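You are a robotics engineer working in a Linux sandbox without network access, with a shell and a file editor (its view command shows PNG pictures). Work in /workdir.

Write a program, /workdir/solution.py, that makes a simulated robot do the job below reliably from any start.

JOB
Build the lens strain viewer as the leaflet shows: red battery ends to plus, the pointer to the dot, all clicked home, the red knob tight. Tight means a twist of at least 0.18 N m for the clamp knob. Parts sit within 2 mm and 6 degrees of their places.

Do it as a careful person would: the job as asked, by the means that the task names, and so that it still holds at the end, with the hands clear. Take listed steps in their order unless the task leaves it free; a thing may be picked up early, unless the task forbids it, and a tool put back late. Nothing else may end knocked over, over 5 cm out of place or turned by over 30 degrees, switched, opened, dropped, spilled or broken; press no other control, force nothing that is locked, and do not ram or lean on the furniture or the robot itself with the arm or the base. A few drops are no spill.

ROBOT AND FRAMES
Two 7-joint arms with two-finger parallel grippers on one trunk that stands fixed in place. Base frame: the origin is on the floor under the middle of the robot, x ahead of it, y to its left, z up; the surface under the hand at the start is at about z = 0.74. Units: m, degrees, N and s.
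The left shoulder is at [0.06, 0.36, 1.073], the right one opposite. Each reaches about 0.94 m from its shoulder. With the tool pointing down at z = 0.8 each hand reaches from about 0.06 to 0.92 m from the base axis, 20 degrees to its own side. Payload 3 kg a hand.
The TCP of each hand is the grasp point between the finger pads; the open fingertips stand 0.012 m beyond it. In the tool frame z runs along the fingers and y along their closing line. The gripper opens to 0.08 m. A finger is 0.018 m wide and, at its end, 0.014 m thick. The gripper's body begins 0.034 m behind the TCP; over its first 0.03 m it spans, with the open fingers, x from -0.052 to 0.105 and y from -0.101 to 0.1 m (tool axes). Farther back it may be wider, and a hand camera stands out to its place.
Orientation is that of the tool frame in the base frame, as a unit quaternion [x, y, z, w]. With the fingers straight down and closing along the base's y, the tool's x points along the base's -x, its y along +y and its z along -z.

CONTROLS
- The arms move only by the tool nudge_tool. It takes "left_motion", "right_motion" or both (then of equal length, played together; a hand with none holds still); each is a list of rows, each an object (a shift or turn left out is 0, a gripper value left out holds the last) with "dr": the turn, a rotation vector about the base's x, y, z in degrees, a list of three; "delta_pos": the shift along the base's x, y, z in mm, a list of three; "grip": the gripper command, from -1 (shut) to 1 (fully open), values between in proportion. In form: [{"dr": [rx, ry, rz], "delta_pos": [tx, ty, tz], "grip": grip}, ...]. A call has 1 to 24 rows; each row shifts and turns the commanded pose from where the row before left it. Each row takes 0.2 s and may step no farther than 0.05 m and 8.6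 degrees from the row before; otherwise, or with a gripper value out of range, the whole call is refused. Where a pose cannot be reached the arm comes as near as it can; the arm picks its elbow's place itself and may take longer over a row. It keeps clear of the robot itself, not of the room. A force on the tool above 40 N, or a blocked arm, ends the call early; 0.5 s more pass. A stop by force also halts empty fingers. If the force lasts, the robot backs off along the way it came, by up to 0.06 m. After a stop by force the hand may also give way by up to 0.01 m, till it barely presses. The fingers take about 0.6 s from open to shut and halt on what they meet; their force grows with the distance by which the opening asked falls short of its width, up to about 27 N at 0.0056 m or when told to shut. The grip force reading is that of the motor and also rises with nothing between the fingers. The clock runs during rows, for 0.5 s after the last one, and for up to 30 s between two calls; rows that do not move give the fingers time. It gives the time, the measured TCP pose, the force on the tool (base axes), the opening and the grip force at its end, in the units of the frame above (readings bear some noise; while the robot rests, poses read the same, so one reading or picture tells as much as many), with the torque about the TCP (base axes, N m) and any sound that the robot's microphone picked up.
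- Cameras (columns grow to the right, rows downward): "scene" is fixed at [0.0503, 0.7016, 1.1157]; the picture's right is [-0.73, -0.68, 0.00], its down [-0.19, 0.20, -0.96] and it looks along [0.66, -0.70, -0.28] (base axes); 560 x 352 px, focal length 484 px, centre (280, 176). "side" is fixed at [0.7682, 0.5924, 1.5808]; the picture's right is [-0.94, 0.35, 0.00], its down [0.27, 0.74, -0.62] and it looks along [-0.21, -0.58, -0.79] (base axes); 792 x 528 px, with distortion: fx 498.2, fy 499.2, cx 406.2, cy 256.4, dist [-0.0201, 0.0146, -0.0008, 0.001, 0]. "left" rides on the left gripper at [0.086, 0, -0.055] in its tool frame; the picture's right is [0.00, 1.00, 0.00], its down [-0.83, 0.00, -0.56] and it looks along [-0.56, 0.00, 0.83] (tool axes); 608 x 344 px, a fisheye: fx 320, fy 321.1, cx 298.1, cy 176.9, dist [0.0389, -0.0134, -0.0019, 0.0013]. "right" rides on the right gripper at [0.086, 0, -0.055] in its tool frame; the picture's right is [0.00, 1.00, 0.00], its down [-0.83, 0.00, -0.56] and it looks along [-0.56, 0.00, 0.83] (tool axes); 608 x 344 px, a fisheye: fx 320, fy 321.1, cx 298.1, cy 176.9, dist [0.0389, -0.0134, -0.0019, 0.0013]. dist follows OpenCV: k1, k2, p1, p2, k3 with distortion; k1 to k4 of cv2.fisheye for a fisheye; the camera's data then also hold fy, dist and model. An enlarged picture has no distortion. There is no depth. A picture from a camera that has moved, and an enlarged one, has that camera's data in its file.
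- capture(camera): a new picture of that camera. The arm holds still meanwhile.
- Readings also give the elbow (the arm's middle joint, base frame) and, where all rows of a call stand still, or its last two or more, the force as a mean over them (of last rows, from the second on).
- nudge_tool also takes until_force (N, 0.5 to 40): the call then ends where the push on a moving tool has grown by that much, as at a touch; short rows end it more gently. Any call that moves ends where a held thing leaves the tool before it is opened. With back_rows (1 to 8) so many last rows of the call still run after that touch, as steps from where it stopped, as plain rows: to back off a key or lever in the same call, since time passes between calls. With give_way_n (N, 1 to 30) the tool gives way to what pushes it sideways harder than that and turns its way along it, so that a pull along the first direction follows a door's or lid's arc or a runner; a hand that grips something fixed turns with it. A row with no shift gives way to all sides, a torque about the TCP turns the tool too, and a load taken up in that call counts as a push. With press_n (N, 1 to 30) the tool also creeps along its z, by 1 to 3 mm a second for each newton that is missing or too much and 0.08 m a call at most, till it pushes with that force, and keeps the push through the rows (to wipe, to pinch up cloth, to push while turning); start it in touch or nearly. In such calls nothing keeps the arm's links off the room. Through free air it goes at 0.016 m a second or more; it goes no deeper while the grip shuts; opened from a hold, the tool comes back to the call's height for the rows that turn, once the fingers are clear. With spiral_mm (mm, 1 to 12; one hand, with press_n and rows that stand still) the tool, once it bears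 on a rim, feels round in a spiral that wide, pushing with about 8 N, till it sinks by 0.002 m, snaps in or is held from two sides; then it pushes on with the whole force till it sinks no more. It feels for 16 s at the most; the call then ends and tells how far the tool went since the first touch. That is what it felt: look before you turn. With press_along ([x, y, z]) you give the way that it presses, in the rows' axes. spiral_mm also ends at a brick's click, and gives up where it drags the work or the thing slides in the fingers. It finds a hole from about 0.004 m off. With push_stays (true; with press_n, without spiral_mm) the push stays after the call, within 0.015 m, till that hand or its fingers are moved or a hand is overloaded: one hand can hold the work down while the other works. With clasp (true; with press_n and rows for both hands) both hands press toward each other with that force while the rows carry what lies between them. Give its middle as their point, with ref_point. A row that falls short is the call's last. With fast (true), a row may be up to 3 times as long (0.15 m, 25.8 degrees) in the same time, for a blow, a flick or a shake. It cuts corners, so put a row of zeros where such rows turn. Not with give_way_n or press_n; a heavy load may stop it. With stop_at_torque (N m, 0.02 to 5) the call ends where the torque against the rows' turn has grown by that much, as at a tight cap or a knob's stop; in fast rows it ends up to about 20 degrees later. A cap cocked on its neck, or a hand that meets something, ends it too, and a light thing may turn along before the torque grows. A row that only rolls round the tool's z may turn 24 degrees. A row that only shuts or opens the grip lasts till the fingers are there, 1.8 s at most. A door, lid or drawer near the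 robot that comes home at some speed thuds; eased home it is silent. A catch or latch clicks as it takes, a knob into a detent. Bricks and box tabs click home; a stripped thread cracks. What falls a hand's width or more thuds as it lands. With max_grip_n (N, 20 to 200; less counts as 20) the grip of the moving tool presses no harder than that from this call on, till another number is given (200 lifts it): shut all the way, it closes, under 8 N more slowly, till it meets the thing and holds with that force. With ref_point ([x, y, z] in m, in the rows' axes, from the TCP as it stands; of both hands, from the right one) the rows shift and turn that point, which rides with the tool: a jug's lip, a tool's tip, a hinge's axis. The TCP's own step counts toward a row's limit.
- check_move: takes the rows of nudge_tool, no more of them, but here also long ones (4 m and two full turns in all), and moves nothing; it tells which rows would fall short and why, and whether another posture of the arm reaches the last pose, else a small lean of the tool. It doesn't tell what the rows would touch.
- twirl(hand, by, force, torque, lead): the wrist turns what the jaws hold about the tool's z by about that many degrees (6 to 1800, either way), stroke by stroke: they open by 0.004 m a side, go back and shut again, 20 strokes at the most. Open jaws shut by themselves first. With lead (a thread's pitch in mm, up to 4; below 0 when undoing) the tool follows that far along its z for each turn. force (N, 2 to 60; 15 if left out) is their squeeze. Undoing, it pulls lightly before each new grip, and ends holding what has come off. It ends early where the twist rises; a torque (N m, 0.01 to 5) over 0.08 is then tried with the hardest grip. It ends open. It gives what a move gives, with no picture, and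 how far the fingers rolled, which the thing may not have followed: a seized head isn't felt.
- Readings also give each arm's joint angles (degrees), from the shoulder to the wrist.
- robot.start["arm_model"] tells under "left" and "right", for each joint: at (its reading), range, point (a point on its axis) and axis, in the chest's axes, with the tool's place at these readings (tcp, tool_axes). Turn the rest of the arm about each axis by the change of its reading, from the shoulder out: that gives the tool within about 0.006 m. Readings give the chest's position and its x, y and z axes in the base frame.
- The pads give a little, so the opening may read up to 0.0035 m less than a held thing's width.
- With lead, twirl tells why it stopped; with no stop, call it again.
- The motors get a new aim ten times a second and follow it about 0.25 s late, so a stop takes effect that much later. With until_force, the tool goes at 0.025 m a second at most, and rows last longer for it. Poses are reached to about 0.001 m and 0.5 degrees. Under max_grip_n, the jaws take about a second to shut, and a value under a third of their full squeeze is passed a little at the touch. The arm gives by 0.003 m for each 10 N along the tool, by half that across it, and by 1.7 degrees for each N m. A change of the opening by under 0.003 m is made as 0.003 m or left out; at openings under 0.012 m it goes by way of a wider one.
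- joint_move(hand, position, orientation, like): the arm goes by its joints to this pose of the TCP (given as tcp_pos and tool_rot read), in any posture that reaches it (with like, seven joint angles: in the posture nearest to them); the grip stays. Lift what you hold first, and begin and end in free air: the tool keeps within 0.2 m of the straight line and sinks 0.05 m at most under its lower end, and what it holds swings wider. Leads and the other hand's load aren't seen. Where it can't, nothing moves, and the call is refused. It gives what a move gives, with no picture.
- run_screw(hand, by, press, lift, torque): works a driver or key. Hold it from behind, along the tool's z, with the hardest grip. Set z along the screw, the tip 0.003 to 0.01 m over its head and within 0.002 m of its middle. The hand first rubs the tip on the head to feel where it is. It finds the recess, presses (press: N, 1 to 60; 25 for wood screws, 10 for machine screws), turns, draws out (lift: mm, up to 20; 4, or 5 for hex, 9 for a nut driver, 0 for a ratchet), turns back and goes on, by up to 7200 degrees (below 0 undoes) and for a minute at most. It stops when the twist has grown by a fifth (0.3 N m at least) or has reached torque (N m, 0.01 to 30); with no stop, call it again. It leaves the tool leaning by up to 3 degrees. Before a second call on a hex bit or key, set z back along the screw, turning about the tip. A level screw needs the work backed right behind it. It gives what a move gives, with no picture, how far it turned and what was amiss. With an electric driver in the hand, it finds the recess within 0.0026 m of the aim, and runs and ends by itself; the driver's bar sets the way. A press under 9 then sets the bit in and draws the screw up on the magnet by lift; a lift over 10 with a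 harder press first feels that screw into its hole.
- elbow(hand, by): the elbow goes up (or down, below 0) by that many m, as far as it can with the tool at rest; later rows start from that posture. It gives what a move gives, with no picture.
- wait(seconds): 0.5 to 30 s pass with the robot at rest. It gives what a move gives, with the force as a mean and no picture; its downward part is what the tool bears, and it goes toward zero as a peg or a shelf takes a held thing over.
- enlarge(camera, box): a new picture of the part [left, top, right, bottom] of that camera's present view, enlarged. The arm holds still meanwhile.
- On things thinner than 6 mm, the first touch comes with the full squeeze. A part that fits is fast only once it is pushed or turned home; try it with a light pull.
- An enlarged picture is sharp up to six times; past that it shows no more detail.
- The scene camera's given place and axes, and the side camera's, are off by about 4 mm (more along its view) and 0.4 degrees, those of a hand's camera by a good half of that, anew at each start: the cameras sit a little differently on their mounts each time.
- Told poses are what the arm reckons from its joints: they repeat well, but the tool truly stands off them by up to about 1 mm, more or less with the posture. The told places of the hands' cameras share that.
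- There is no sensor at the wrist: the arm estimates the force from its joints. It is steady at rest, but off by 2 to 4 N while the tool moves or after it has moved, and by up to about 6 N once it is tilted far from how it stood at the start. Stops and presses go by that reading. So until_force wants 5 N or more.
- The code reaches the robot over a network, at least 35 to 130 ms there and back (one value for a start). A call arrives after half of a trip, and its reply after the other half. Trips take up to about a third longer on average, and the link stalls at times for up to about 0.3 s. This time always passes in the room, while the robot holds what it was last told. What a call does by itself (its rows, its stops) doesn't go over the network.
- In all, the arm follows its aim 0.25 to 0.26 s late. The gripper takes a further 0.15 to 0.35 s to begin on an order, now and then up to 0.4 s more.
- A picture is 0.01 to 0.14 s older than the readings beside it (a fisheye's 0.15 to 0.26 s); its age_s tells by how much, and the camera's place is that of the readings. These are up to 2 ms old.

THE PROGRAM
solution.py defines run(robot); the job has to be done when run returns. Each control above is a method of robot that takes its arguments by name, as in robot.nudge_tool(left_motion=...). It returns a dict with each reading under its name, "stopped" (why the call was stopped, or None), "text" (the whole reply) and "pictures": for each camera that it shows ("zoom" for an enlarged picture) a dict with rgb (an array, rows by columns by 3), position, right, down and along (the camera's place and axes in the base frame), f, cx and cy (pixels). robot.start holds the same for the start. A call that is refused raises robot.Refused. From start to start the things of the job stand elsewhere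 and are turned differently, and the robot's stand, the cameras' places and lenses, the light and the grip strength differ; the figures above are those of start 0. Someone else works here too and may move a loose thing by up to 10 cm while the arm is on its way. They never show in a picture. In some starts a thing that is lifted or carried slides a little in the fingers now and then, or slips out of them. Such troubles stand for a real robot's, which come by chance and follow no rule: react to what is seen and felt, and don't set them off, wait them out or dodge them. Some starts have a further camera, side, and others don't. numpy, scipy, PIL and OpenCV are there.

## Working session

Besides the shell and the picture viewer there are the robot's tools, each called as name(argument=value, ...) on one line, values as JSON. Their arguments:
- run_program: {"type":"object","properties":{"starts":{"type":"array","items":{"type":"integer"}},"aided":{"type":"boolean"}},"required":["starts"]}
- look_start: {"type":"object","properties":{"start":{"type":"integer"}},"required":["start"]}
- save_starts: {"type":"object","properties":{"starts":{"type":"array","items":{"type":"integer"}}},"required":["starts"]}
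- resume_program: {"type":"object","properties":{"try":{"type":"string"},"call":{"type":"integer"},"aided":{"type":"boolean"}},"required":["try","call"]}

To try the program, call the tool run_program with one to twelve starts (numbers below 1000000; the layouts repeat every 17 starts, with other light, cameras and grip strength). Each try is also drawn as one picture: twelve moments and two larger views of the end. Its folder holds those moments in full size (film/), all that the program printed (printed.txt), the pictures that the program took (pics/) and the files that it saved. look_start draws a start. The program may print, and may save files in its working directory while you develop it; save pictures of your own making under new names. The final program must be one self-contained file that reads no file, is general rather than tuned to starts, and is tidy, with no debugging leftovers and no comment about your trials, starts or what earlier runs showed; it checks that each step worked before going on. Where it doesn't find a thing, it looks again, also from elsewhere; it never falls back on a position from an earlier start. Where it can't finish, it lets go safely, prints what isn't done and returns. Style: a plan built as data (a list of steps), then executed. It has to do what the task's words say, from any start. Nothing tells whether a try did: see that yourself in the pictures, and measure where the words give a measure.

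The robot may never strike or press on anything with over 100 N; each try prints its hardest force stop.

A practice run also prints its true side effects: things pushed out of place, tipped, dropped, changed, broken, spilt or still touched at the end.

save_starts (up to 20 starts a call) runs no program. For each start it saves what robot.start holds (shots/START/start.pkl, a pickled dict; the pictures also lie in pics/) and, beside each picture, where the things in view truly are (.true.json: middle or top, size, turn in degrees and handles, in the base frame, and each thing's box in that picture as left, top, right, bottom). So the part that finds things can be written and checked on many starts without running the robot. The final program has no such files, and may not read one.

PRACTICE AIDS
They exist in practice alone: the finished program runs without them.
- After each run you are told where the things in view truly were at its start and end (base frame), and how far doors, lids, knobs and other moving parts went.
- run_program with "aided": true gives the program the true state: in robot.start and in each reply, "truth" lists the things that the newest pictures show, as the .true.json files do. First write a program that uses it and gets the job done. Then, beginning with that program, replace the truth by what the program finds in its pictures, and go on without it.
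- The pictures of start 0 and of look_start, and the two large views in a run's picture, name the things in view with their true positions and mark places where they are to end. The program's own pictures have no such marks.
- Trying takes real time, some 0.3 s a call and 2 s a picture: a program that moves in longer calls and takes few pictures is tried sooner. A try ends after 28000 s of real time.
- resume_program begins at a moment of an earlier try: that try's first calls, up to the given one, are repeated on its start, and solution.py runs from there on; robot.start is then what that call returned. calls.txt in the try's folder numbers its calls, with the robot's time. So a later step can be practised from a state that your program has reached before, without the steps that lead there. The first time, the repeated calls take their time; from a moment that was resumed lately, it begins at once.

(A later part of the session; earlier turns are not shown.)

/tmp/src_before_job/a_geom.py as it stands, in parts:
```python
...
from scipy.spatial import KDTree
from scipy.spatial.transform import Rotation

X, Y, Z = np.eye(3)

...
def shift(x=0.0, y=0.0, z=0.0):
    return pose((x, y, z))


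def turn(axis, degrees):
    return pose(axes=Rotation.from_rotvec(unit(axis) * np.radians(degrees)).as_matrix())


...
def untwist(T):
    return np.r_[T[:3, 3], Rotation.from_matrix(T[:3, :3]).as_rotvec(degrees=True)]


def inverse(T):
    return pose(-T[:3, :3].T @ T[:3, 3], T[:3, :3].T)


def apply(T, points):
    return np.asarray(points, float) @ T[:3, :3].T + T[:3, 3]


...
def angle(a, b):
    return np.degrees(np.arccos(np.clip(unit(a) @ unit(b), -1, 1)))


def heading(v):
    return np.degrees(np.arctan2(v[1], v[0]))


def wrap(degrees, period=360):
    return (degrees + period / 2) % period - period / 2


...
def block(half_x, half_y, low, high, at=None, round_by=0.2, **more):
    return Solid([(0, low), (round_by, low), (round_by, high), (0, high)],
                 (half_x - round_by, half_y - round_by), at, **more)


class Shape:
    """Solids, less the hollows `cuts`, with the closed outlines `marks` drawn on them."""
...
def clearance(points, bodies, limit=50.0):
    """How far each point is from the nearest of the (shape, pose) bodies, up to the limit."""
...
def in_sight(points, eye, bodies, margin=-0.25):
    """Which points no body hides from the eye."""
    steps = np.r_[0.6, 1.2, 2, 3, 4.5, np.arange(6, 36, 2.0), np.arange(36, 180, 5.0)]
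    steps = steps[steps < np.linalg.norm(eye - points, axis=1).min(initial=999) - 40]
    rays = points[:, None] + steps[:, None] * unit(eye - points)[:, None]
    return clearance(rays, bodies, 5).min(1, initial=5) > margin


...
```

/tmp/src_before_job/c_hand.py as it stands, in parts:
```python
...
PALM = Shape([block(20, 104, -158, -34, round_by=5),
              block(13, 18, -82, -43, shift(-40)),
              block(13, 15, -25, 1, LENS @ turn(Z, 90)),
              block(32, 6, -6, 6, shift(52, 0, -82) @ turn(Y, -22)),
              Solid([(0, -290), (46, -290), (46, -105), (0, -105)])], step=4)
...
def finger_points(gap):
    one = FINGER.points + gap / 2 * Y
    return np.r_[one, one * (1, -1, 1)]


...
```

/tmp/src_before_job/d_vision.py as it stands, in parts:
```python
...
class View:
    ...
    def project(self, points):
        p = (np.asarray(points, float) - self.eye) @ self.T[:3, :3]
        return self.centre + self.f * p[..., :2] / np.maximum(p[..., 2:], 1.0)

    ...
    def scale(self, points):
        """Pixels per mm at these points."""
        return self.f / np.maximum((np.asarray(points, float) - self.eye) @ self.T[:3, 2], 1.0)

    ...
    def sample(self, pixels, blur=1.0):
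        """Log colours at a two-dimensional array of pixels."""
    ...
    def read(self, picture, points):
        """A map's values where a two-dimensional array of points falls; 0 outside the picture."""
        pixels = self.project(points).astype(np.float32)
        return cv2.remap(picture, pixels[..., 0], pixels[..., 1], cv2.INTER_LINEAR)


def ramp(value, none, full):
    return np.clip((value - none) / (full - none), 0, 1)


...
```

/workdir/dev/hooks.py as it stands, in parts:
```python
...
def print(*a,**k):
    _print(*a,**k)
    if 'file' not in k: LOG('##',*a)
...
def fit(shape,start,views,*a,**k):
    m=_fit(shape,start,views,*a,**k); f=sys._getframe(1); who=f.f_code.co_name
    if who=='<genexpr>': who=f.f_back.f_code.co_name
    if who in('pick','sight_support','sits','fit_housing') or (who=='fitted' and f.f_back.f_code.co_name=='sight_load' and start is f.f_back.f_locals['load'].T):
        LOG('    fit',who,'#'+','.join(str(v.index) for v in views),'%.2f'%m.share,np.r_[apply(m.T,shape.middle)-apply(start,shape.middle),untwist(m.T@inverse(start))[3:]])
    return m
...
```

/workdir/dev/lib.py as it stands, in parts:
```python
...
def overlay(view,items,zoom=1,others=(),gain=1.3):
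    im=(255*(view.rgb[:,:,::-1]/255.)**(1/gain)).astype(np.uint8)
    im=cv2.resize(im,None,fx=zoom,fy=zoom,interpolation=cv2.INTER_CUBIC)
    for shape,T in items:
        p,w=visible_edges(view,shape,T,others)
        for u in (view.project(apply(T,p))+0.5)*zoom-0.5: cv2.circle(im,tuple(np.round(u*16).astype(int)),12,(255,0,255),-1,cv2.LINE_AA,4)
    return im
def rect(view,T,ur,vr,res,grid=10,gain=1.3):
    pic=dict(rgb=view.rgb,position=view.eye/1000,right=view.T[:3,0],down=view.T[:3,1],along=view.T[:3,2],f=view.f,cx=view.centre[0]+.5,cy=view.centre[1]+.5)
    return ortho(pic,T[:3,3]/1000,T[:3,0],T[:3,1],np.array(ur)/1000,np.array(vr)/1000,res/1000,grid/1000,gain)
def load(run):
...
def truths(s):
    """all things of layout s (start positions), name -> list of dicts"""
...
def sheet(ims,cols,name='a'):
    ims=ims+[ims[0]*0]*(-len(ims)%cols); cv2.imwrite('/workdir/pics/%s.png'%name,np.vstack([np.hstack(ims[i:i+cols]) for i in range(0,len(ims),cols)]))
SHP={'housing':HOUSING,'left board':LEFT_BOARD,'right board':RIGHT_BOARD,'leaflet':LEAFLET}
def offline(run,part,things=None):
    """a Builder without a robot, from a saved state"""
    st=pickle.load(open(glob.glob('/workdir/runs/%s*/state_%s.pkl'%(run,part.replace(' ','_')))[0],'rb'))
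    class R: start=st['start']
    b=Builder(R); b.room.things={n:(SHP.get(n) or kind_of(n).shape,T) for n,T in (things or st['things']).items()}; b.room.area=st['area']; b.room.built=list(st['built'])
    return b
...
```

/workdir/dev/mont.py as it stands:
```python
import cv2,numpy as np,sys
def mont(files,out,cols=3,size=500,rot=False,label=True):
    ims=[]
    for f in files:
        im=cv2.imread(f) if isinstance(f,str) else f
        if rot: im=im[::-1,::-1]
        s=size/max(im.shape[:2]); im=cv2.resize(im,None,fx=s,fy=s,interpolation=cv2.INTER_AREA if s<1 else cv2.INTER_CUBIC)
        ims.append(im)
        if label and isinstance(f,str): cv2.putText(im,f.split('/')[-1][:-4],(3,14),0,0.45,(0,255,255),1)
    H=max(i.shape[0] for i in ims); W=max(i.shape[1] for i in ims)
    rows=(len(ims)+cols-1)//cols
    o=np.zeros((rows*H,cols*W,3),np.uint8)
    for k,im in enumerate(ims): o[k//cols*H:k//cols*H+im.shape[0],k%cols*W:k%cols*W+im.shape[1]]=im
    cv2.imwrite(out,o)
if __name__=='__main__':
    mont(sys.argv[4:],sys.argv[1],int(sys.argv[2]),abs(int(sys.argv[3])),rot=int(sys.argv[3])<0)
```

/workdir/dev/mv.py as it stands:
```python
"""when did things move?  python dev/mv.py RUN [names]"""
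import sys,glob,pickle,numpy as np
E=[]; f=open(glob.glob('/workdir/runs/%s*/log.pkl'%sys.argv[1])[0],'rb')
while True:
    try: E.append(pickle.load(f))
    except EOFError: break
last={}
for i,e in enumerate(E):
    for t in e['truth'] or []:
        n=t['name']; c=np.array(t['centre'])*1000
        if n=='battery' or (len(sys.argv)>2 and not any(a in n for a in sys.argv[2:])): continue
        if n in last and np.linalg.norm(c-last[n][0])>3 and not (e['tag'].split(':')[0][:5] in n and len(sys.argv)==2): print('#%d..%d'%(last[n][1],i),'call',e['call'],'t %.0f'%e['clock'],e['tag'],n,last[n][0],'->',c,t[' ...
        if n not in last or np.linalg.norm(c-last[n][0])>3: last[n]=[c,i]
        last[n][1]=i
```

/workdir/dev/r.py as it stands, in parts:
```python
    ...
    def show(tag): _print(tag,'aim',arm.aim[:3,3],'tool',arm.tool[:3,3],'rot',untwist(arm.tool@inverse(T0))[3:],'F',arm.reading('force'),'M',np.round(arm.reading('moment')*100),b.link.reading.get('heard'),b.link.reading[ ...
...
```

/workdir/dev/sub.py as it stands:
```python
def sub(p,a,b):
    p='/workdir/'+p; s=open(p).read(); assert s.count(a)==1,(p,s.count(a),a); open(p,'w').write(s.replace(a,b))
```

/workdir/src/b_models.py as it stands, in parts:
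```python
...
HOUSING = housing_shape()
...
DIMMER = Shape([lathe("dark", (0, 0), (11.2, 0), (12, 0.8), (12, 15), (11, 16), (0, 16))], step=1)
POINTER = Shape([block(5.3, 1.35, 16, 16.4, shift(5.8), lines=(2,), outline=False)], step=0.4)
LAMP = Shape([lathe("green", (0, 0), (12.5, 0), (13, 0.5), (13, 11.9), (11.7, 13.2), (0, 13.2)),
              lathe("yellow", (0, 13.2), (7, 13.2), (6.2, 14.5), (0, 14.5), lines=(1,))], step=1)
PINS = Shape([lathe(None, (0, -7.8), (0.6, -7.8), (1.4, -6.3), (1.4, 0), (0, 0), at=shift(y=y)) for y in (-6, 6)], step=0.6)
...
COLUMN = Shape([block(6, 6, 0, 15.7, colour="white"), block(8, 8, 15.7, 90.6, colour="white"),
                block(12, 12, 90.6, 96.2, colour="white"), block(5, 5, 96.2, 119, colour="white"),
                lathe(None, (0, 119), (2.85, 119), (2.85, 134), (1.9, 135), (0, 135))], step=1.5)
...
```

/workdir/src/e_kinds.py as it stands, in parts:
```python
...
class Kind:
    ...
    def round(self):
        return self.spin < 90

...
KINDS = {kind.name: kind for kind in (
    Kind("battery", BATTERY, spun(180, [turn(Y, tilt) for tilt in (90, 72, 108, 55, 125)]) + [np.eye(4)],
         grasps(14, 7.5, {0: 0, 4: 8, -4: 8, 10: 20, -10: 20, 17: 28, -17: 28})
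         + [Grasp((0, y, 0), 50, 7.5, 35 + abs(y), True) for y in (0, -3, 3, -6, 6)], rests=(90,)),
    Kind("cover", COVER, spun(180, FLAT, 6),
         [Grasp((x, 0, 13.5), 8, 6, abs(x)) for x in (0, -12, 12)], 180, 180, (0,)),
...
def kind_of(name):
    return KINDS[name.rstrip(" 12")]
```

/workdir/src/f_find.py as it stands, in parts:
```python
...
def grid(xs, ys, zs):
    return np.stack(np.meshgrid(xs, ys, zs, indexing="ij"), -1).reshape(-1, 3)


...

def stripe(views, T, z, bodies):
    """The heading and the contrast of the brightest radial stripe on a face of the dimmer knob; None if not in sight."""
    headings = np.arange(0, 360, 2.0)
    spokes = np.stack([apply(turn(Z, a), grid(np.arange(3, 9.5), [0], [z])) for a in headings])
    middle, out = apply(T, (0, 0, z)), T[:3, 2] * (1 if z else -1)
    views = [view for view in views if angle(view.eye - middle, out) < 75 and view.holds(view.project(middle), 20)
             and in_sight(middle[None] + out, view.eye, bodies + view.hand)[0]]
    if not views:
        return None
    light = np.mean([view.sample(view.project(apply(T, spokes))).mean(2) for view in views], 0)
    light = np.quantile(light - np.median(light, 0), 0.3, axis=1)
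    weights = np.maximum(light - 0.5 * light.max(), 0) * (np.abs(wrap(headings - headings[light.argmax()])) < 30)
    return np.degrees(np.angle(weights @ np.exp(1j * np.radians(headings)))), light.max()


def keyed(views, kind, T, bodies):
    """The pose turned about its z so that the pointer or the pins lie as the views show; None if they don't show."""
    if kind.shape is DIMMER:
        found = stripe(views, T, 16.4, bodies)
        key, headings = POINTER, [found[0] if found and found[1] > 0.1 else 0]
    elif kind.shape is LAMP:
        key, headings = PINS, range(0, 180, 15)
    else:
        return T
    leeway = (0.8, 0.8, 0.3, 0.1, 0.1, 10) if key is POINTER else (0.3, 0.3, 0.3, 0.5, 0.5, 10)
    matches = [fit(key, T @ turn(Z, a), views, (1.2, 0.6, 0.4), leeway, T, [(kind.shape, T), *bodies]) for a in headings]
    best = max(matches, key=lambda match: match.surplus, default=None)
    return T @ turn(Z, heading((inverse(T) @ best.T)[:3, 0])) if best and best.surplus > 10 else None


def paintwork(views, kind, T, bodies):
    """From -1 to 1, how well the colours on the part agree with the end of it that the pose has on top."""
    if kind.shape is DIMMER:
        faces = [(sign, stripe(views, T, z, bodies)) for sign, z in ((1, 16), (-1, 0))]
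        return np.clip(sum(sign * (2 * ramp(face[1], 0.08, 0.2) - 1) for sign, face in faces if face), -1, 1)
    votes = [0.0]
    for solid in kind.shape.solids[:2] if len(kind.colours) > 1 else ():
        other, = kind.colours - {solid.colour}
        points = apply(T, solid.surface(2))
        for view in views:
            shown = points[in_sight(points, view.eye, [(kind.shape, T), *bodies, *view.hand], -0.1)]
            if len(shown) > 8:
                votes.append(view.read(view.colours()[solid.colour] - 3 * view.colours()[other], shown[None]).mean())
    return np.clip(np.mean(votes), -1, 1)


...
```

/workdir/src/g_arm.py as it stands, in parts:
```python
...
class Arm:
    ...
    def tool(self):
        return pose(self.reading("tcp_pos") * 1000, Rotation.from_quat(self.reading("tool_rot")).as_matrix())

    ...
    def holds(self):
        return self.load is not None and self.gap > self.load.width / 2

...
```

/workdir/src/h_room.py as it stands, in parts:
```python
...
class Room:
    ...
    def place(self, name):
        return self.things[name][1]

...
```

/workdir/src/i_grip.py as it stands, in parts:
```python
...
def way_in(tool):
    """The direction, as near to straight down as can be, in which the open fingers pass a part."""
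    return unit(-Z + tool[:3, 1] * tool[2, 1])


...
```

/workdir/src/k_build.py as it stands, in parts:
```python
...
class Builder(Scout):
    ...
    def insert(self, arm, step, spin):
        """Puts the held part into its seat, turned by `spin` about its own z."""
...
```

View /workdir/pics/a.png

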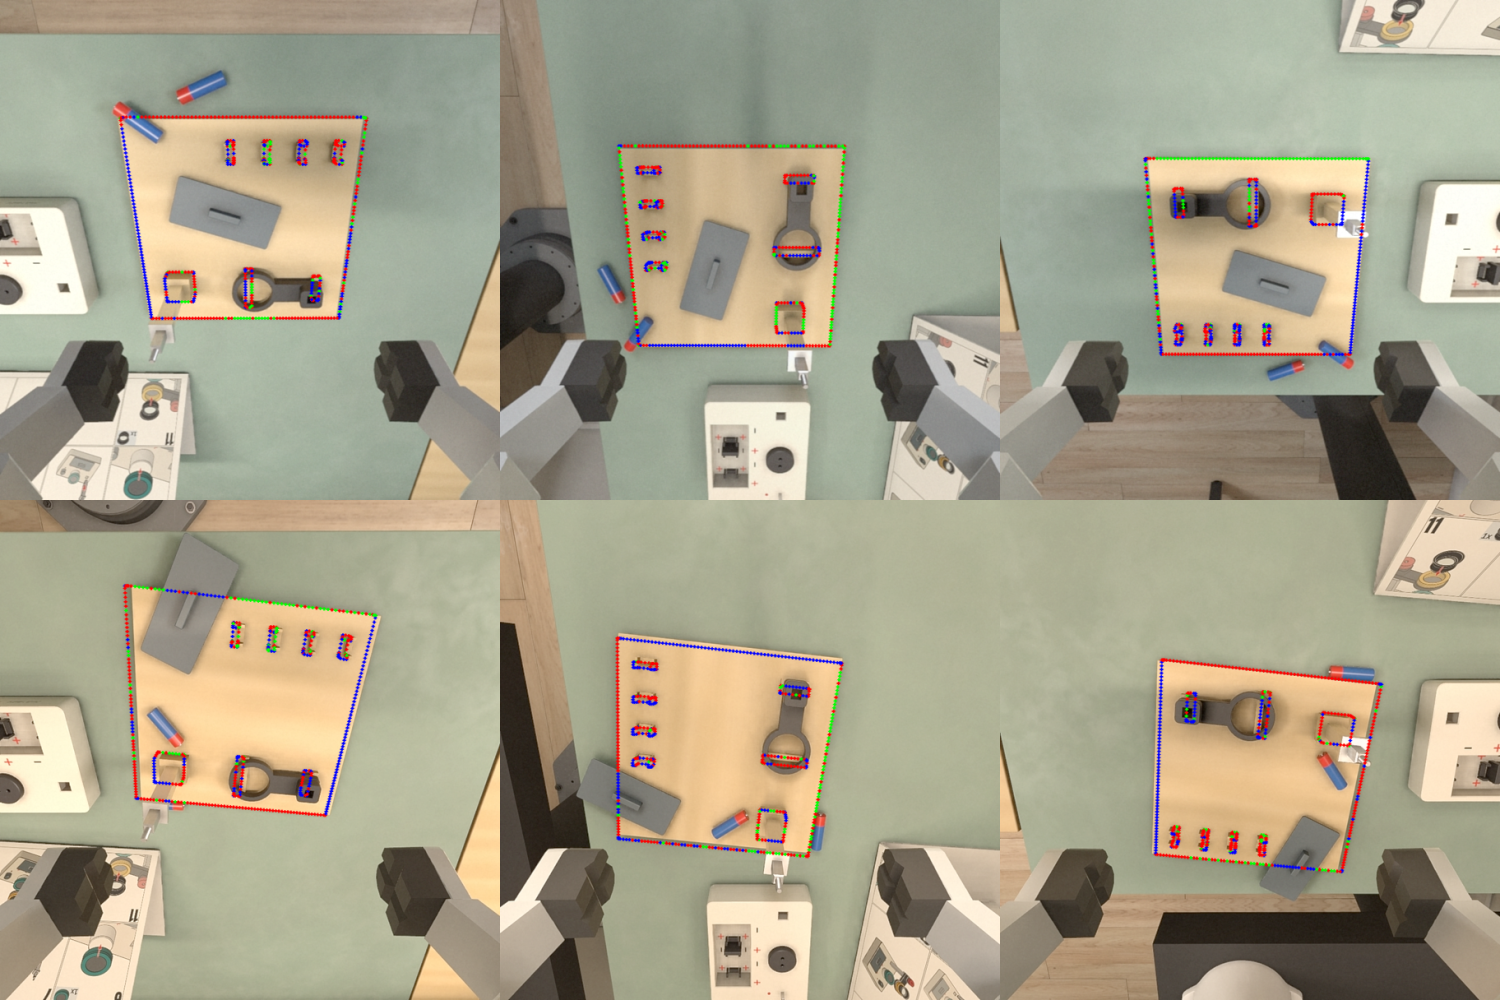

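```bash
cd /workdir && sed -n '/^\[150 /,/^\[158 /p;' runs/033_start54/log.txt | cut -c1-170; grep -n "^\[15[0-8] " runs/033_start54/log.txt | cut -c1-150 | head -5; sed -n 151,159p runs/033_start54/calls.txt | tr '\n' ';'; echo; awk -F'[][ ]' '$2>=312 && $2<=416' runs/033_start65/log.txt | cut -c1-210; for r in 033_start51 033_start52 033_start53 033_start54 033_start65 030_start36 030_start47 030_start48; do echo $r; python dev/mv.py $r | head -5; done
```

```text
37:[151 254]   inspect battery 2 #27,28 1s at [543. 159. 748.] tilt 91 yaw -28 | err [-0.5 -0.2  0.6] true tilt 45 yaw 164
38:[151 254]   choose Moving left 30s price 92 play 8 tilt 6>0 goal [680. 419. 747.] tilt 90
39:[156 289]     fit pick #29 0.93 [ 0.3 -0.2 -0.2  0.1  0.4 -0.6]
40:[156 289]     fit pick #29,27,28 0.96 [ 0.  -0.  -0.1  0.1  0.2 -0. ]
41:[158 291]     ! nudge_tool ['stopped in row 1 (left hand): the force on the tool passed its limit at 45 N (the readings are from after the stop); t
151 254.1 s enlarge;152 285.4 s nudge_tool;153 287.2 s joint_move;154 288.1 s nudge_tool;155 288.9 s nudge_tool;156 288.9 s enlarge;157 290.0 s nudge_tool;158 291.0 s nudge_tool;159 292.9 s nudge_tool;
[315 463]     fit pick #54 1.00 [ 0.3  0.1  0.2  0.3  0.5 -0. ]
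[315 463]     fit pick #54,52,53 0.97 [ 0.1  0.   0.   0.8 -0.6  0. ]
[320 471]   picked gap 23.4/24.0
[324 478]     fit fit_housing #55 0.91 [-1.5 -0.3 -0.   0.   0.  -0. ]
[327 481]     fit fitted #56 1.00 [-0.5 -0.1  0.7 -0.   0.7 -0. ]
[328 481]     fit sight_support #57 1.00 [ 0.1  0.2  0.1 -0.  -0.  -0.1]
[332 485]   lower False height 9.2 off [ 0.1 -0.1] [1.5 0.8 0.1]
[334 487]     fit sight_support #58 0.99 [ 0.1  0.2 -0.   0.  -0.  -0.1]
[337 488]     fit fitted #59 1.00 [-0.3 -0.1  0.2 -0.  -0.2  0. ]
[338 488]     fit sight_support #60 0.99 [-0.   0.2 -0.2  0.  -0.  -0.1]
[340 492]   lower True height 1.5 off [0.  0.2] [0.  0.4 2.2]
[347 501]     ! nudge_tool ['heard: snap']
[348 502]   push True steps 7 moved [-0.1 -0.6 -1.9] max [ 2.5  3.  18.8]
[352 507]     fit sits #61 1.00 [-0.2 -0.3 -0.5  0.   0.2  0. ]
[352 507]   confirmed at [ 611. -111.  786.] tilt 0 yaw -180 | err [-0.6  0.2 -0.3] true tilt 0 yaw -85
[352 507] ## dimmer knob: built in
[352 507] ===== lamp real 570
[361 519]   inspect lamp #62,63,64 2s at [ 427. -221.  763.] tilt 0 yaw 62 | err [-0.3 -0.2 -0.4] true tilt 0 yaw 146
[361 519]   choose Building right 0s price 2 play 18 tilt 0>0 goal [609. -45. 786.] tilt 0
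[365 526]     fit pick #65 1.00 [ 0.4  0.4 -0.7  0.4 -0.1  0. ]
[365 526]     fit pick #65,62,63,64 0.92 [ 0.   0.  -0.   0.   0.1  0. ]
[375 538]   picked gap 25.0/26.0
[379 542]     fit fit_housing #66 0.97 [ 0.3 -0.1 -0.  -0.   0.  -0.1]
[382 545]     fit fitted #67 1.00 [-0.5 -0.2  1.1 -0.1  0.   0. ]
[383 545]     fit sight_support #68 0.98 [-0.2  0.2  0.  -0.  -0.   0. ]
[390 552]   lower False height 7.8 off [0.4 0.7] [-0.1  1.7  0.1]
[392 553]     fit sight_support #69 0.97 [-0.4 -0.  -0.3 -0.  -0.   0. ]
[395 555]     fit fitted #70 1.00 [-0.3 -0.1  0.1 -0.   0.5  0. ]
[396 555]     fit sight_support #71 0.96 [-0.2  0.2 -0.1 -0.  -0.  -0. ]
[400 566]     ! nudge_tool ['the right tool went since the first touch: [0.0003, -0.0004, -0.0032]', 'stopped in row 4 (right hand): it sank and bears again, or is held from two sides; the commanded pose is now
[400 566]   lower True height 4.6 off [ 1.  -0.5] [ 0.   5.2 -0.9]
[410 580]     ! nudge_tool ['heard: snap']
[411 581]   push True steps 10 moved [-0.8 -0.7 -5. ] max [ 1.7  5.6 21.3]
[415 586]     fit sits #72 1.00 [ 0.1 -0.8  0.6  0.8  2.3  0. ]
[415 586]   confirmed at [609. -45. 789.] tilt 0 yaw 0 | err [ 0.5  1.  -2.1] true tilt 5 yaw 89
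[415 586] ## lamp: built in
[415 586] ===== diffuser cup real 672
033_start51
#36..37 call 177 t 245 cover:approach filter arm [724. 327. 771.] -> [761. 265. 771.] -94.0
#36..37 call 177 t 245 cover:approach square column [719. 205. 821.] -> [747. 141. 821.] -95.0
#36..37 call 177 t 245 cover:approach left strain viewer parts board [649. 285. 755.] -> [685. 227. 755.] -95.0
033_start52
#24..25 call 112 t 187 battery 1:confirm viewer housing [629.   5. 764.] -> [625.   3. 764.] -91.0
033_start53
033_start54
033_start65
#71..72 call 415 t 586 lamp:confirm dimmer knob [ 612. -111.  786.] -> [ 608. -111.  786.] -86.0
030_start36
#27..27 call 113 t 184 battery 1:look_round stepped side [849. 460. 578.] -> [929. 460. 578.] -180.0
#27..28 call 116 t 188 battery 1:look_round stepped side [929. 460. 578.] -> [849. 460. 578.] -180.0
#60..61 call 291 t 407 dimmer knob:approach diffuser cup [ 484. -280.  766.] -> [ 485. -283.  766.] -83.0
#60..61 call 291 t 407 dimmer knob:approach lamp module [ 720. -161.  763.] -> [ 717. -157.  762.] -149.0
030_start47
030_start48
```

```bash
cd /workdir && cat > /tmp/a.py <<'E'
import sys,time; sys.path.insert(0,'dev')
from lib import *
V=load('033_start65'); ims=[]
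T=V[65].things['lamp']
def crop(v,T,im,r=22):
    u=v.project(T[:3,3]); s=v.scale(T[:3,3])*r; M=np.array([[180/s,0,180-u[0]*180/s],[0,180/s,180-u[1]*180/s]]); return cv2.warpAffine(im,M,(360,360),flags=cv2.INTER_CUBIC)
for i in (62,63,64): ims.append(crop(V[i],T,overlay(V[i],[(PINS,T)],others=[(LAMP,T)],gain=1.5)))
for i in (55,56,57,59,60,61):
    v=V[i]; t=[t for t in v.truth if t['name']=='dimmer knob'][0]; print(i,v.tag,t['yaw'],t['tilt'],v.load and '%.1f'%wrap(heading((v.tool@v.load[1])[:3,0])+90),'pitch %.0f'%np.degrees(np.arcsin(v.tool[2,0])))
v=V[56]; D=v.tool@V[57].load[1]; ims.append(crop(v,D@shift(z=12),overlay(v,[(POINTER,D)],gain=1.6),16))
for i in (52,53,54): v=V[i]; D=V[54].things['dimmer knob']; ims.append(crop(v,D@shift(z=12),overlay(v,[(POINTER,D)],gain=1.6),16)); print(i,[t for t in v.truth if t['name']=='dimmer knob'][0]['yaw'],heading(D[:3,0])+90,angle(D[:3,2],Z))
v=V[61]; D=V[62].things['dimmer knob']; ims.append(crop(v,D@shift(z=12),overlay(v,[(POINTER,D)],gain=1.6),16))
sheet(ims,4)
E
python /tmp/a.py
```

```text
55 dimmer knob:approach -90.0 1 -89.9 pitch -0
56 dimmer knob:sight_load -90.0 1 -89.9 pitch -0
57 dimmer knob:sight_support -90.0 1 -95.1 pitch -0
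59 dimmer knob:sight_load -85.0 2 -89.9 pitch -1
60 dimmer knob:sight_support -85.0 2 -89.4 pitch -1
61 dimmer knob:confirm -85.0 0 None pitch -1
52 86.0 86.29864407970902 0.8312410773047854
53 86.0 86.29864407970902 0.8312410773047854
54 86.0 86.29864407970902 0.8312410773047854
```

View /workdir/pics/a.png

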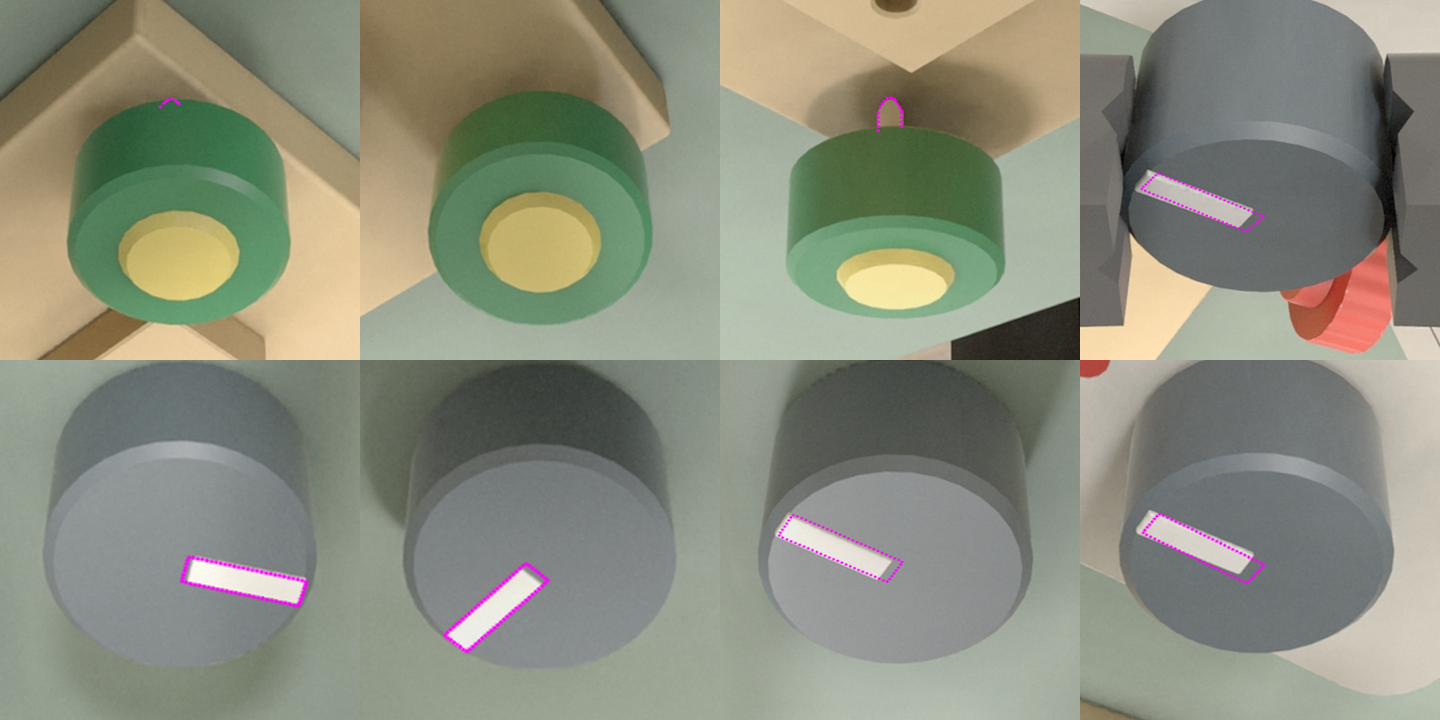

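```bash
cd /workdir && cat > /tmp/e.py <<'E'
import sys; sys.path.insert(0,'dev')
from sub import sub
sub('src/b_models.py','POINTER = Shape([block(5.3, 1.35, 16, 16.4, shift(5.8), lines=(2,), outline=False)], step=0.4)\n','')
s=open('src/f_find.py').read()
a=s.index('def stripe('); b=s.index('def paintwork(')
s=s[:a]+'''def stripe(views, T, z, bodies):
    """The heading and the contrast of the brightest radial stripe on a face of the dimmer knob; None if not in sight."""
    middle, out = apply(T, (0, 0, z)), T[:3, 2] * (1 if z else -1)
    views = [view for view in views if angle(view.eye - middle, out) < 82 and view.holds(view.project(middle), 20)
             and in_sight(middle[None] + out, view.eye, bodies + view.hand)[0]]
    if not views:
        return None

    def light(view, points):
        return view.sample(view.project(apply(T, points))).mean(2)

    along, across, headings = np.arange(3, 9.5, 0.5), np.arange(-3, 3.05, 0.1), np.arange(0, 360, 2.0)
    spokes = np.stack([apply(turn(Z, a), grid(along, [0], [z])) for a in headings])
    shine = np.mean([light(view, spokes) for view in views], 0)
    shine = np.quantile(shine - np.median(shine, 0), 0.3, axis=1)
    found = headings[cv2.GaussianBlur(np.tile(shine, 3), (0, 0), 3).ravel()[180:360].argmax()]
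    for _ in range(2):
        slopes = []
        for view in views:
            band = light(view, apply(turn(Z, found), grid(along, across, [z])).reshape(len(along), len(across), 3))
            low, high = band.min(1, keepdims=True), band.max(1, keepdims=True)
            weights = ramp((band - low) / (high - low + 1e-6), 0.4, 0.7) + 1e-6
            slopes.append(np.polyfit(along, weights @ across / weights.sum(1), 1)[0])
        found += np.degrees(np.arctan(np.mean(slopes)))
    return found, shine.max()


def pins(views, T, bodies):
    """The heading of the lamp's pins, or None. They are measured against its body in each view on its own."""
    places = [fit(LAMP, T, [view], (1.2, 0.6, 0.4), (1, 1, 1, 0.1, 0.1, 0.1), others=bodies).T for view in views]
    best = max((fit(PINS, turn(Z, a), views, (1.2, 0.6, 0.4), (0.05, 0.05, 0.3, 0.1, 0.1, 10), others=[(LAMP, T), *bodies],
                    riding=places) for a in range(0, 180, 15)), key=lambda match: match.surplus)
    return heading(best.T[:3, 0]) if best.surplus > 8 else None


def keyed(views, kind, T, bodies):
    """The pose turned about its z so that the pointer or the pins lie as the views show; None if they don't show."""
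    spin = 0
    if kind.shape is DIMMER:
        found = stripe(views, T, 16.2, bodies)
        spin = found[0] if found and found[1] > 0.1 else None
    elif kind.shape is LAMP:
        spin = pins(views, T, bodies)
    return None if spin is None else T @ turn(Z, spin)


'''+s[b:]
open('src/f_find.py','w').write(s)
E
python /tmp/e.py
cat > dev/kt.py <<'E'
"""offline test of the headings of dimmer and lamp:  python dev/kt.py 03"""
import sys,time; sys.path.insert(0,'/workdir/dev')
from lib import *
import lib
_f=lib.fit; best=[]
def f(*a,**k):
    m=_f(*a,**k)
    if a[0] is PINS: best.append(m.surplus)
    return m
lib.fit=f
for r in sorted(d for p in sys.argv[1:] for d in glob.glob('/workdir/runs/%s*'%p)):
    if not glob.glob(r+'/log.pkl'): continue
    V=load(r); out=[]
    for i,v in enumerate(V[:-1]):
        for name,tn,per in (('dimmer knob','dimmer knob',360),('lamp','lamp module',180)):
            if v.tag==name+':pick':
                vs=[]; j=i-1
                while V[j].tag==name+':look_round' and len(vs)<4: vs.insert(0,V[j]); j-=1
                T=v.things[name]; B=[(SHP.get(n) or kind_of(n).shape,P) for n,P in v.things.items() if n!=name]
            elif v.tag=='dimmer knob:sight_load' and per==360 and V[i+1].load: vs=[v]; T=v.tool@V[i+1].load[1]; B=[]
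            else: continue
            t=[t for t in vs[0].truth or [] if t['name']==tn]
            if T[2,2]<0.95 or not t: continue
            best.clear(); K=keyed(vs,KINDS[name],T@turn(Z,37),B)
            out.append('%s#%d %s%s'%(name[0],i,'None' if K is None else '%.1f'%wrap(heading(K[:3,0])+90-t[0]['yaw'],per),' (%.0f)'%max(best) if best else ''))
    print(r.split('/')[-1],' | '.join(out))
E
python dev/kt.py 029 030 033
```

```text
029_start15 d#43 4.7 | l#48 2.5 (17)
030_start34 d#45 -0.2 | d#47 0.0
030_start36 d#60 -0.0 | d#62 0.3
030_start47 d#46 -0.0 | d#48 0.8
030_start48 
033_start51 d#44 -0.6 | d#46 -4.2 | l#59 -1.7 (23)
033_start52 
033_start53 d#52 0.0 | d#54 -0.1 | l#60 -3.0 (13)
033_start54 
033_start64 
033_start65 d#54 0.5 | d#56 -2.2 | d#59 -1.5 | l#65 -0.5 (11)
```

```bash
cd /workdir && cat > /tmp/a.py <<'E'
import sys,time; sys.path.insert(0,'dev')
from lib import *
ims=[]
def crop(v,T,im,r=22):
    u=v.project(T[:3,3]); s=v.scale(T[:3,3])*r; M=np.array([[180/s,0,180-u[0]*180/s],[0,180/s,180-u[1]*180/s]]); return cv2.warpAffine(im,M,(360,360),flags=cv2.INTER_CUBIC)
for r,i in (('033_start51',46),('033_start65',56)):
    V=load(r); v=V[i]; T=v.tool@V[i+1].load[1]; t=[t for t in v.truth if t['name']=='dimmer knob'][0]; print(t['yaw'],t['tilt'],angle(T[:3,2],Z),v.tool[2,0])
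    T=T@turn(Z,t['yaw']-90-heading(T[:3,0]))
    ims.append(cv2.resize(overlay(v,[(DIMMER,T)]),(360,360))); ims.append(cv2.resize(rect(v,T@shift(z=16.2),(-14,14),(-14,14),0.07,2),(360,360)))
for r,i in (('029',48),('033_start53',60)):
    V=load(r); T=V[i].things['lamp']; t=[t for t in V[i].truth if t['name']=='lamp module'][0]; T=T@turn(Z,t['yaw']-90-heading(T[:3,0]))
    for j in (i-2,i-1):
        P=fit(LAMP,T,[V[j]],(1.2,.6,.4),(1,1,1,.1,.1,.1)).T; print(untwist(inverse(T)@P),t['tilt'],angle(T[:3,2],Z))
        ims.append(crop(V[j],P,overlay(V[j],[(PINS,P)],others=[(LAMP,P)],gain=1.6),15))
sheet(ims,4)
E
python /tmp/a.py
```

```text
-90.0 1 0.5689733198832866 0.002271791228559026
-90.0 1 0.6296630085893558 -0.0016794105134374225
[-0.11 -0.42  0.08  0.    0.    0.  ] 0 0.9603221753231586
[-0.09  0.06 -0.09 -0.    0.    0.  ] 0 0.9603221753231586
[-0.09  0.05 -0.23  0.    0.    0.  ] 0 0.25640659034747987
[-0.22  0.03 -0.06  0.   -0.    0.  ] 0 0.25640659034747987
```

View /workdir/pics/a.png

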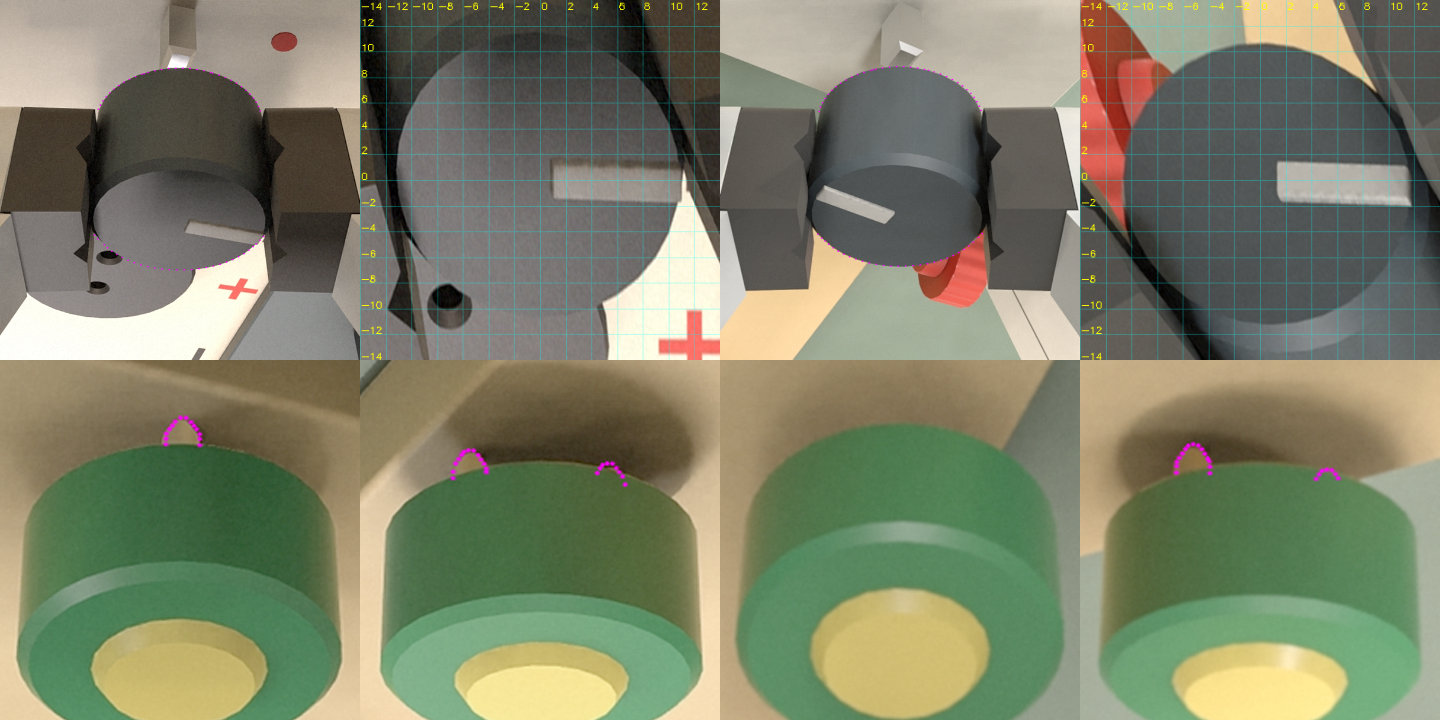

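```bash
cd /workdir && cat > /tmp/e.py <<'E'
import sys; sys.path.insert(0,'dev')
from sub import sub
sub('src/f_find.py','''    for _ in range(2):
        slopes = []
        for view in views:
            band = light(view, apply(turn(Z, found), grid(along, across, [z])).reshape(len(along), len(across), 3))
            low, high = band.min(1, keepdims=True), band.max(1, keepdims=True)
            weights = ramp((band - low) / (high - low + 1e-6), 0.4, 0.7) + 1e-6
            slopes.append(np.polyfit(along, weights @ across / weights.sum(1), 1)[0])
        found += np.degrees(np.arctan(np.mean(slopes)))
    return found, shine.max()
''','''    band = apply(turn(Z, found), grid(along, across, [z])).reshape(len(along), len(across), 3)
    slopes, strengths = [], []
    for view, side in product(views, (1, -1)):
        rise = side * np.gradient(light(view, band), axis=1)
        weights = np.maximum(rise - 0.6 * rise.max(1, keepdims=True), 1e-9)
        slopes.append(theilslopes(weights @ across / weights.sum(1), along)[0])
        strengths.append(rise.max(1).min() ** 2 + 1e-9)
    return found + np.degrees(np.arctan(np.average(slopes, weights=strengths))), shine.max()
''')
sub('src/a_geom.py','from scipy.spatial.transform import Rotation\n','from scipy.spatial.transform import Rotation\nfrom scipy.stats import theilslopes\n')
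E
python /tmp/e.py; python dev/kt.py 029 030 033
cat > /tmp/a.py <<'E'
import sys,time; sys.path.insert(0,'dev')
from lib import *
V=load('033_start54'); v=V[29]; b=offline('033_start54','battery 2',v.things); room=b.room; name='battery 2'; arm=b.arms[0]
print(v.tool[:3,3],v.tool[:3,2],v.gap,v.joints,room.place(name)[:3,3])
tr=truths(54)
for n,L in tr.items():
    if n in ('square column','left strain viewer parts board','battery cover','filter arm'): print(n,L[0]['centre'],L[0]['size'],L[0]['yaw'])
for n in room.things: print(n,room.middle(n).round(),end='; ')
print()
for dz in (0,10,18,22,30,40):
    t=shift(z=-dz)@v.tool; print(dz,[(n,round(float(clearance(apply(t,PALM.points),[B],40).min()),1)) for n,B in room.things.items() if clearance(apply(t,PALM.points),[B],40).min()<25])
sheet([cv2.resize(overlay(V[i],[(COLUMN,v.things['column'])]),(400,400)) for i in (27,28,29)],3)
V=load('033_start51'); v=V[-1]; print(v.tag,v.tool[:3,3],v.tool[:3,2],v.joints)
E
python /tmp/a.py; awk -F'[][ ]' '$2>=385 && $2<=394' runs/033_start51/log.txt | cut -c1-200
```

```text
029_start15 d#43 1.4 | l#48 2.5 (17)
030_start34 d#45 -0.2 | d#47 0.2
030_start36 d#60 -0.0 | d#62 0.2
030_start47 d#46 -0.0 | d#48 0.4
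030_start48 
033_start51 d#44 -0.6 | d#46 -2.2 | l#59 -1.7 (23)
033_start52 
033_start53 d#52 -0.6 | d#54 -0.1 | l#60 -3.0 (13)
033_start54 
033_start64 
033_start65 d#54 0.6 | d#56 -2.0 | d#59 -1.3 | l#65 -0.5 (11)
[543.4 165.6 796.8] [-0.01 -0.11 -0.99] 58.1 [ 21.1  24.7   0.8 132.9  15.4  21.5  82.2] [542.54 158.8  747.55]
filter arm [0.556, 0.378, 0.771] [0.11, 0.056, 0.024] -88.0
battery cover [0.45, 0.398, 0.761] [0.118, 0.056, 0.018] 63.0
square column [0.556, 0.256, 0.821] [0.024, 0.024, 0.135] -88.0
left strain viewer parts board [0.482, 0.333, 0.755] [0.25, 0.25, 0.03] -88.0
housing [529.  55. 763.]; left board [483. 333. 755.]; right board [ 500. -222.  750.]; leaflet [831. 141. 872.]; column [556. 257. 821.]; filter arm [556. 378. 770.]; cover [450. 398. 760.]; battery 2 [543. 159. 748.]; eyepiece [ 462. -138.  765.]; teal ring [ 527. -356.  756.]; yellow ring [ 441. -348.  761.]; diffuser cup [ 504. -243.  766.]; clamp knob [ 366. -291.  752.]; lamp [576. -49. 747.]; dimmer knob [ 555. -188.  760.]; battery 1 [492.  26. 766.]; 
0 [('column', 17.1)]
10 [('column', 16.1)]
18 [('column', 15.2)]
22 [('column', 14.6)]
30 [('housing', 24.8), ('column', 14.7)]
40 [('housing', 14.8), ('column', 18.9)]
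teal ring:look_round [ 601.2 -403.6  853.9] [-0. -0. -1.] [ -2.9  19.3  -1.6 129.    0.8  31.6  14.7]
[386 514]     fit sits #70 0.97 [ 0.4  0.3  0.3 -0.   0.3  0. ]
[386 514]   confirmed at [709.   5. 792.] tilt 0 yaw -0 | err [ 0.2 -0.4 -0. ] true tilt 0 yaw 94
[386 514] ## diffuser cup: built in
[386 514] ===== teal ring real 559
[392 522]   inspect teal ring #71,72 1s at [ 617. -410.  757.] tilt 25 yaw -103 | err [-0.6  0.1 -0.4] true tilt 25 yaw 25
[392 522]   choose Building right 0s price 7 play 18 tilt 25>0 goal [709.   5. 797.] tilt 0
[393 523] ## teal ring: the right arm has no clear way
[394 526] ===== teal ring real 567
```

View /workdir/runs/033_start54/film.png

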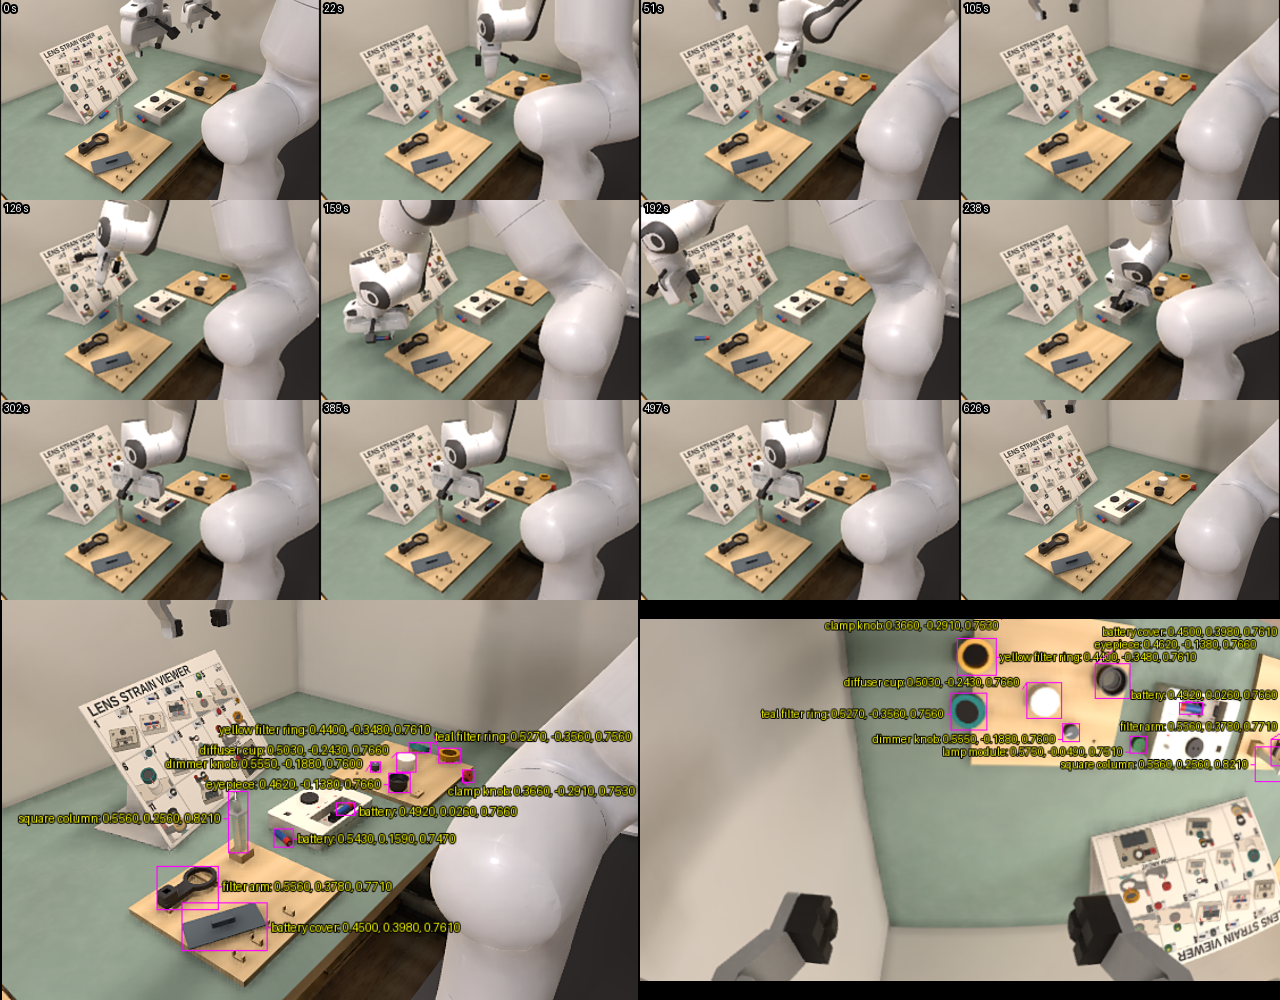

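```bash
cd /workdir && cat > /tmp/a.py <<'E'
import sys,time; sys.path.insert(0,'dev')
from lib import *
V=load('033_start54')
for v in V:
    if v.tag=='battery 2:pick':
        C=v.things['column']; t=shift(*18*way_in(v.tool))@v.tool
        print(v.index,'top',apply(inverse(t),apply(C,(0,0,135))).round(),'flange',apply(inverse(t),apply(C,(0,0,96))).round(),'gap %.0f'%v.gap,'housing %.0f'%clearance(apply(t,finger_points(v.gap)),[(HOUSING,v.things['housing'])]).min(), v.joints)
fs=sorted(glob.glob('runs/033_start54/film/*')); print([f.split('/')[-1] for f in fs])
ims=[cv2.imread(f) for f in fs[8:11]]; print(ims[0].shape)
h,w=ims[0].shape[:2]
sheet([cv2.resize(im[int(h*.02):int(h*.72),int(w*.25):int(w*.7)],None,fx=1000/w,fy=1000/w,interpolation=cv2.INTER_CUBIC) for im in ims],3)
E
python /tmp/a.py
```

```text
29 top [ -79.   10. -119.] flange [-83.  11. -80.] gap 58 housing -1 [ 21.1  24.7   0.8 132.9  15.4  21.5  82.2]
32 top [ -79.   12. -121.] flange [-83.  12. -82.] gap 58 housing -1 [ 20.6  25.    1.3 132.5  14.5  21.9  82.9]
35 top [ -65.   13. -125.] flange [-73.  13. -87.] gap 58 housing -1 [ 17.6  24.8   3.5 131.8  26.1  24.1  71. ]
38 top [ -79.   12. -120.] flange [-83.  12. -81.] gap 58 housing -1 [ 20.   24.9   1.8 132.2  14.1  22.6  83.4]
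41 top [ -79.   12. -119.] flange [-83.  13. -80.] gap 58 housing -0 [ 20.3  24.9   1.5 132.4  14.   22.1  83.3]
44 top [ -79.   12. -121.] flange [-83.  12. -82.] gap 58 housing -1 [ 19.7  25.1   2.1 132.4  13.6  22.   83.6]
47 top [ -78.   11. -120.] flange [-83.  12. -81.] gap 58 housing -1 [ 20.8  24.7   1.1 132.7  15.3  21.8  82. ]
['00_0s.png', '01_22s.png', '02_51s.png', '03_105s.png', '04_126s.png', '05_159s.png', '06_192s.png', '07_238s.png', '08_302s.png', '09_385s.png', '10_497s.png', '11_626s.png']
(400, 640, 3)
```

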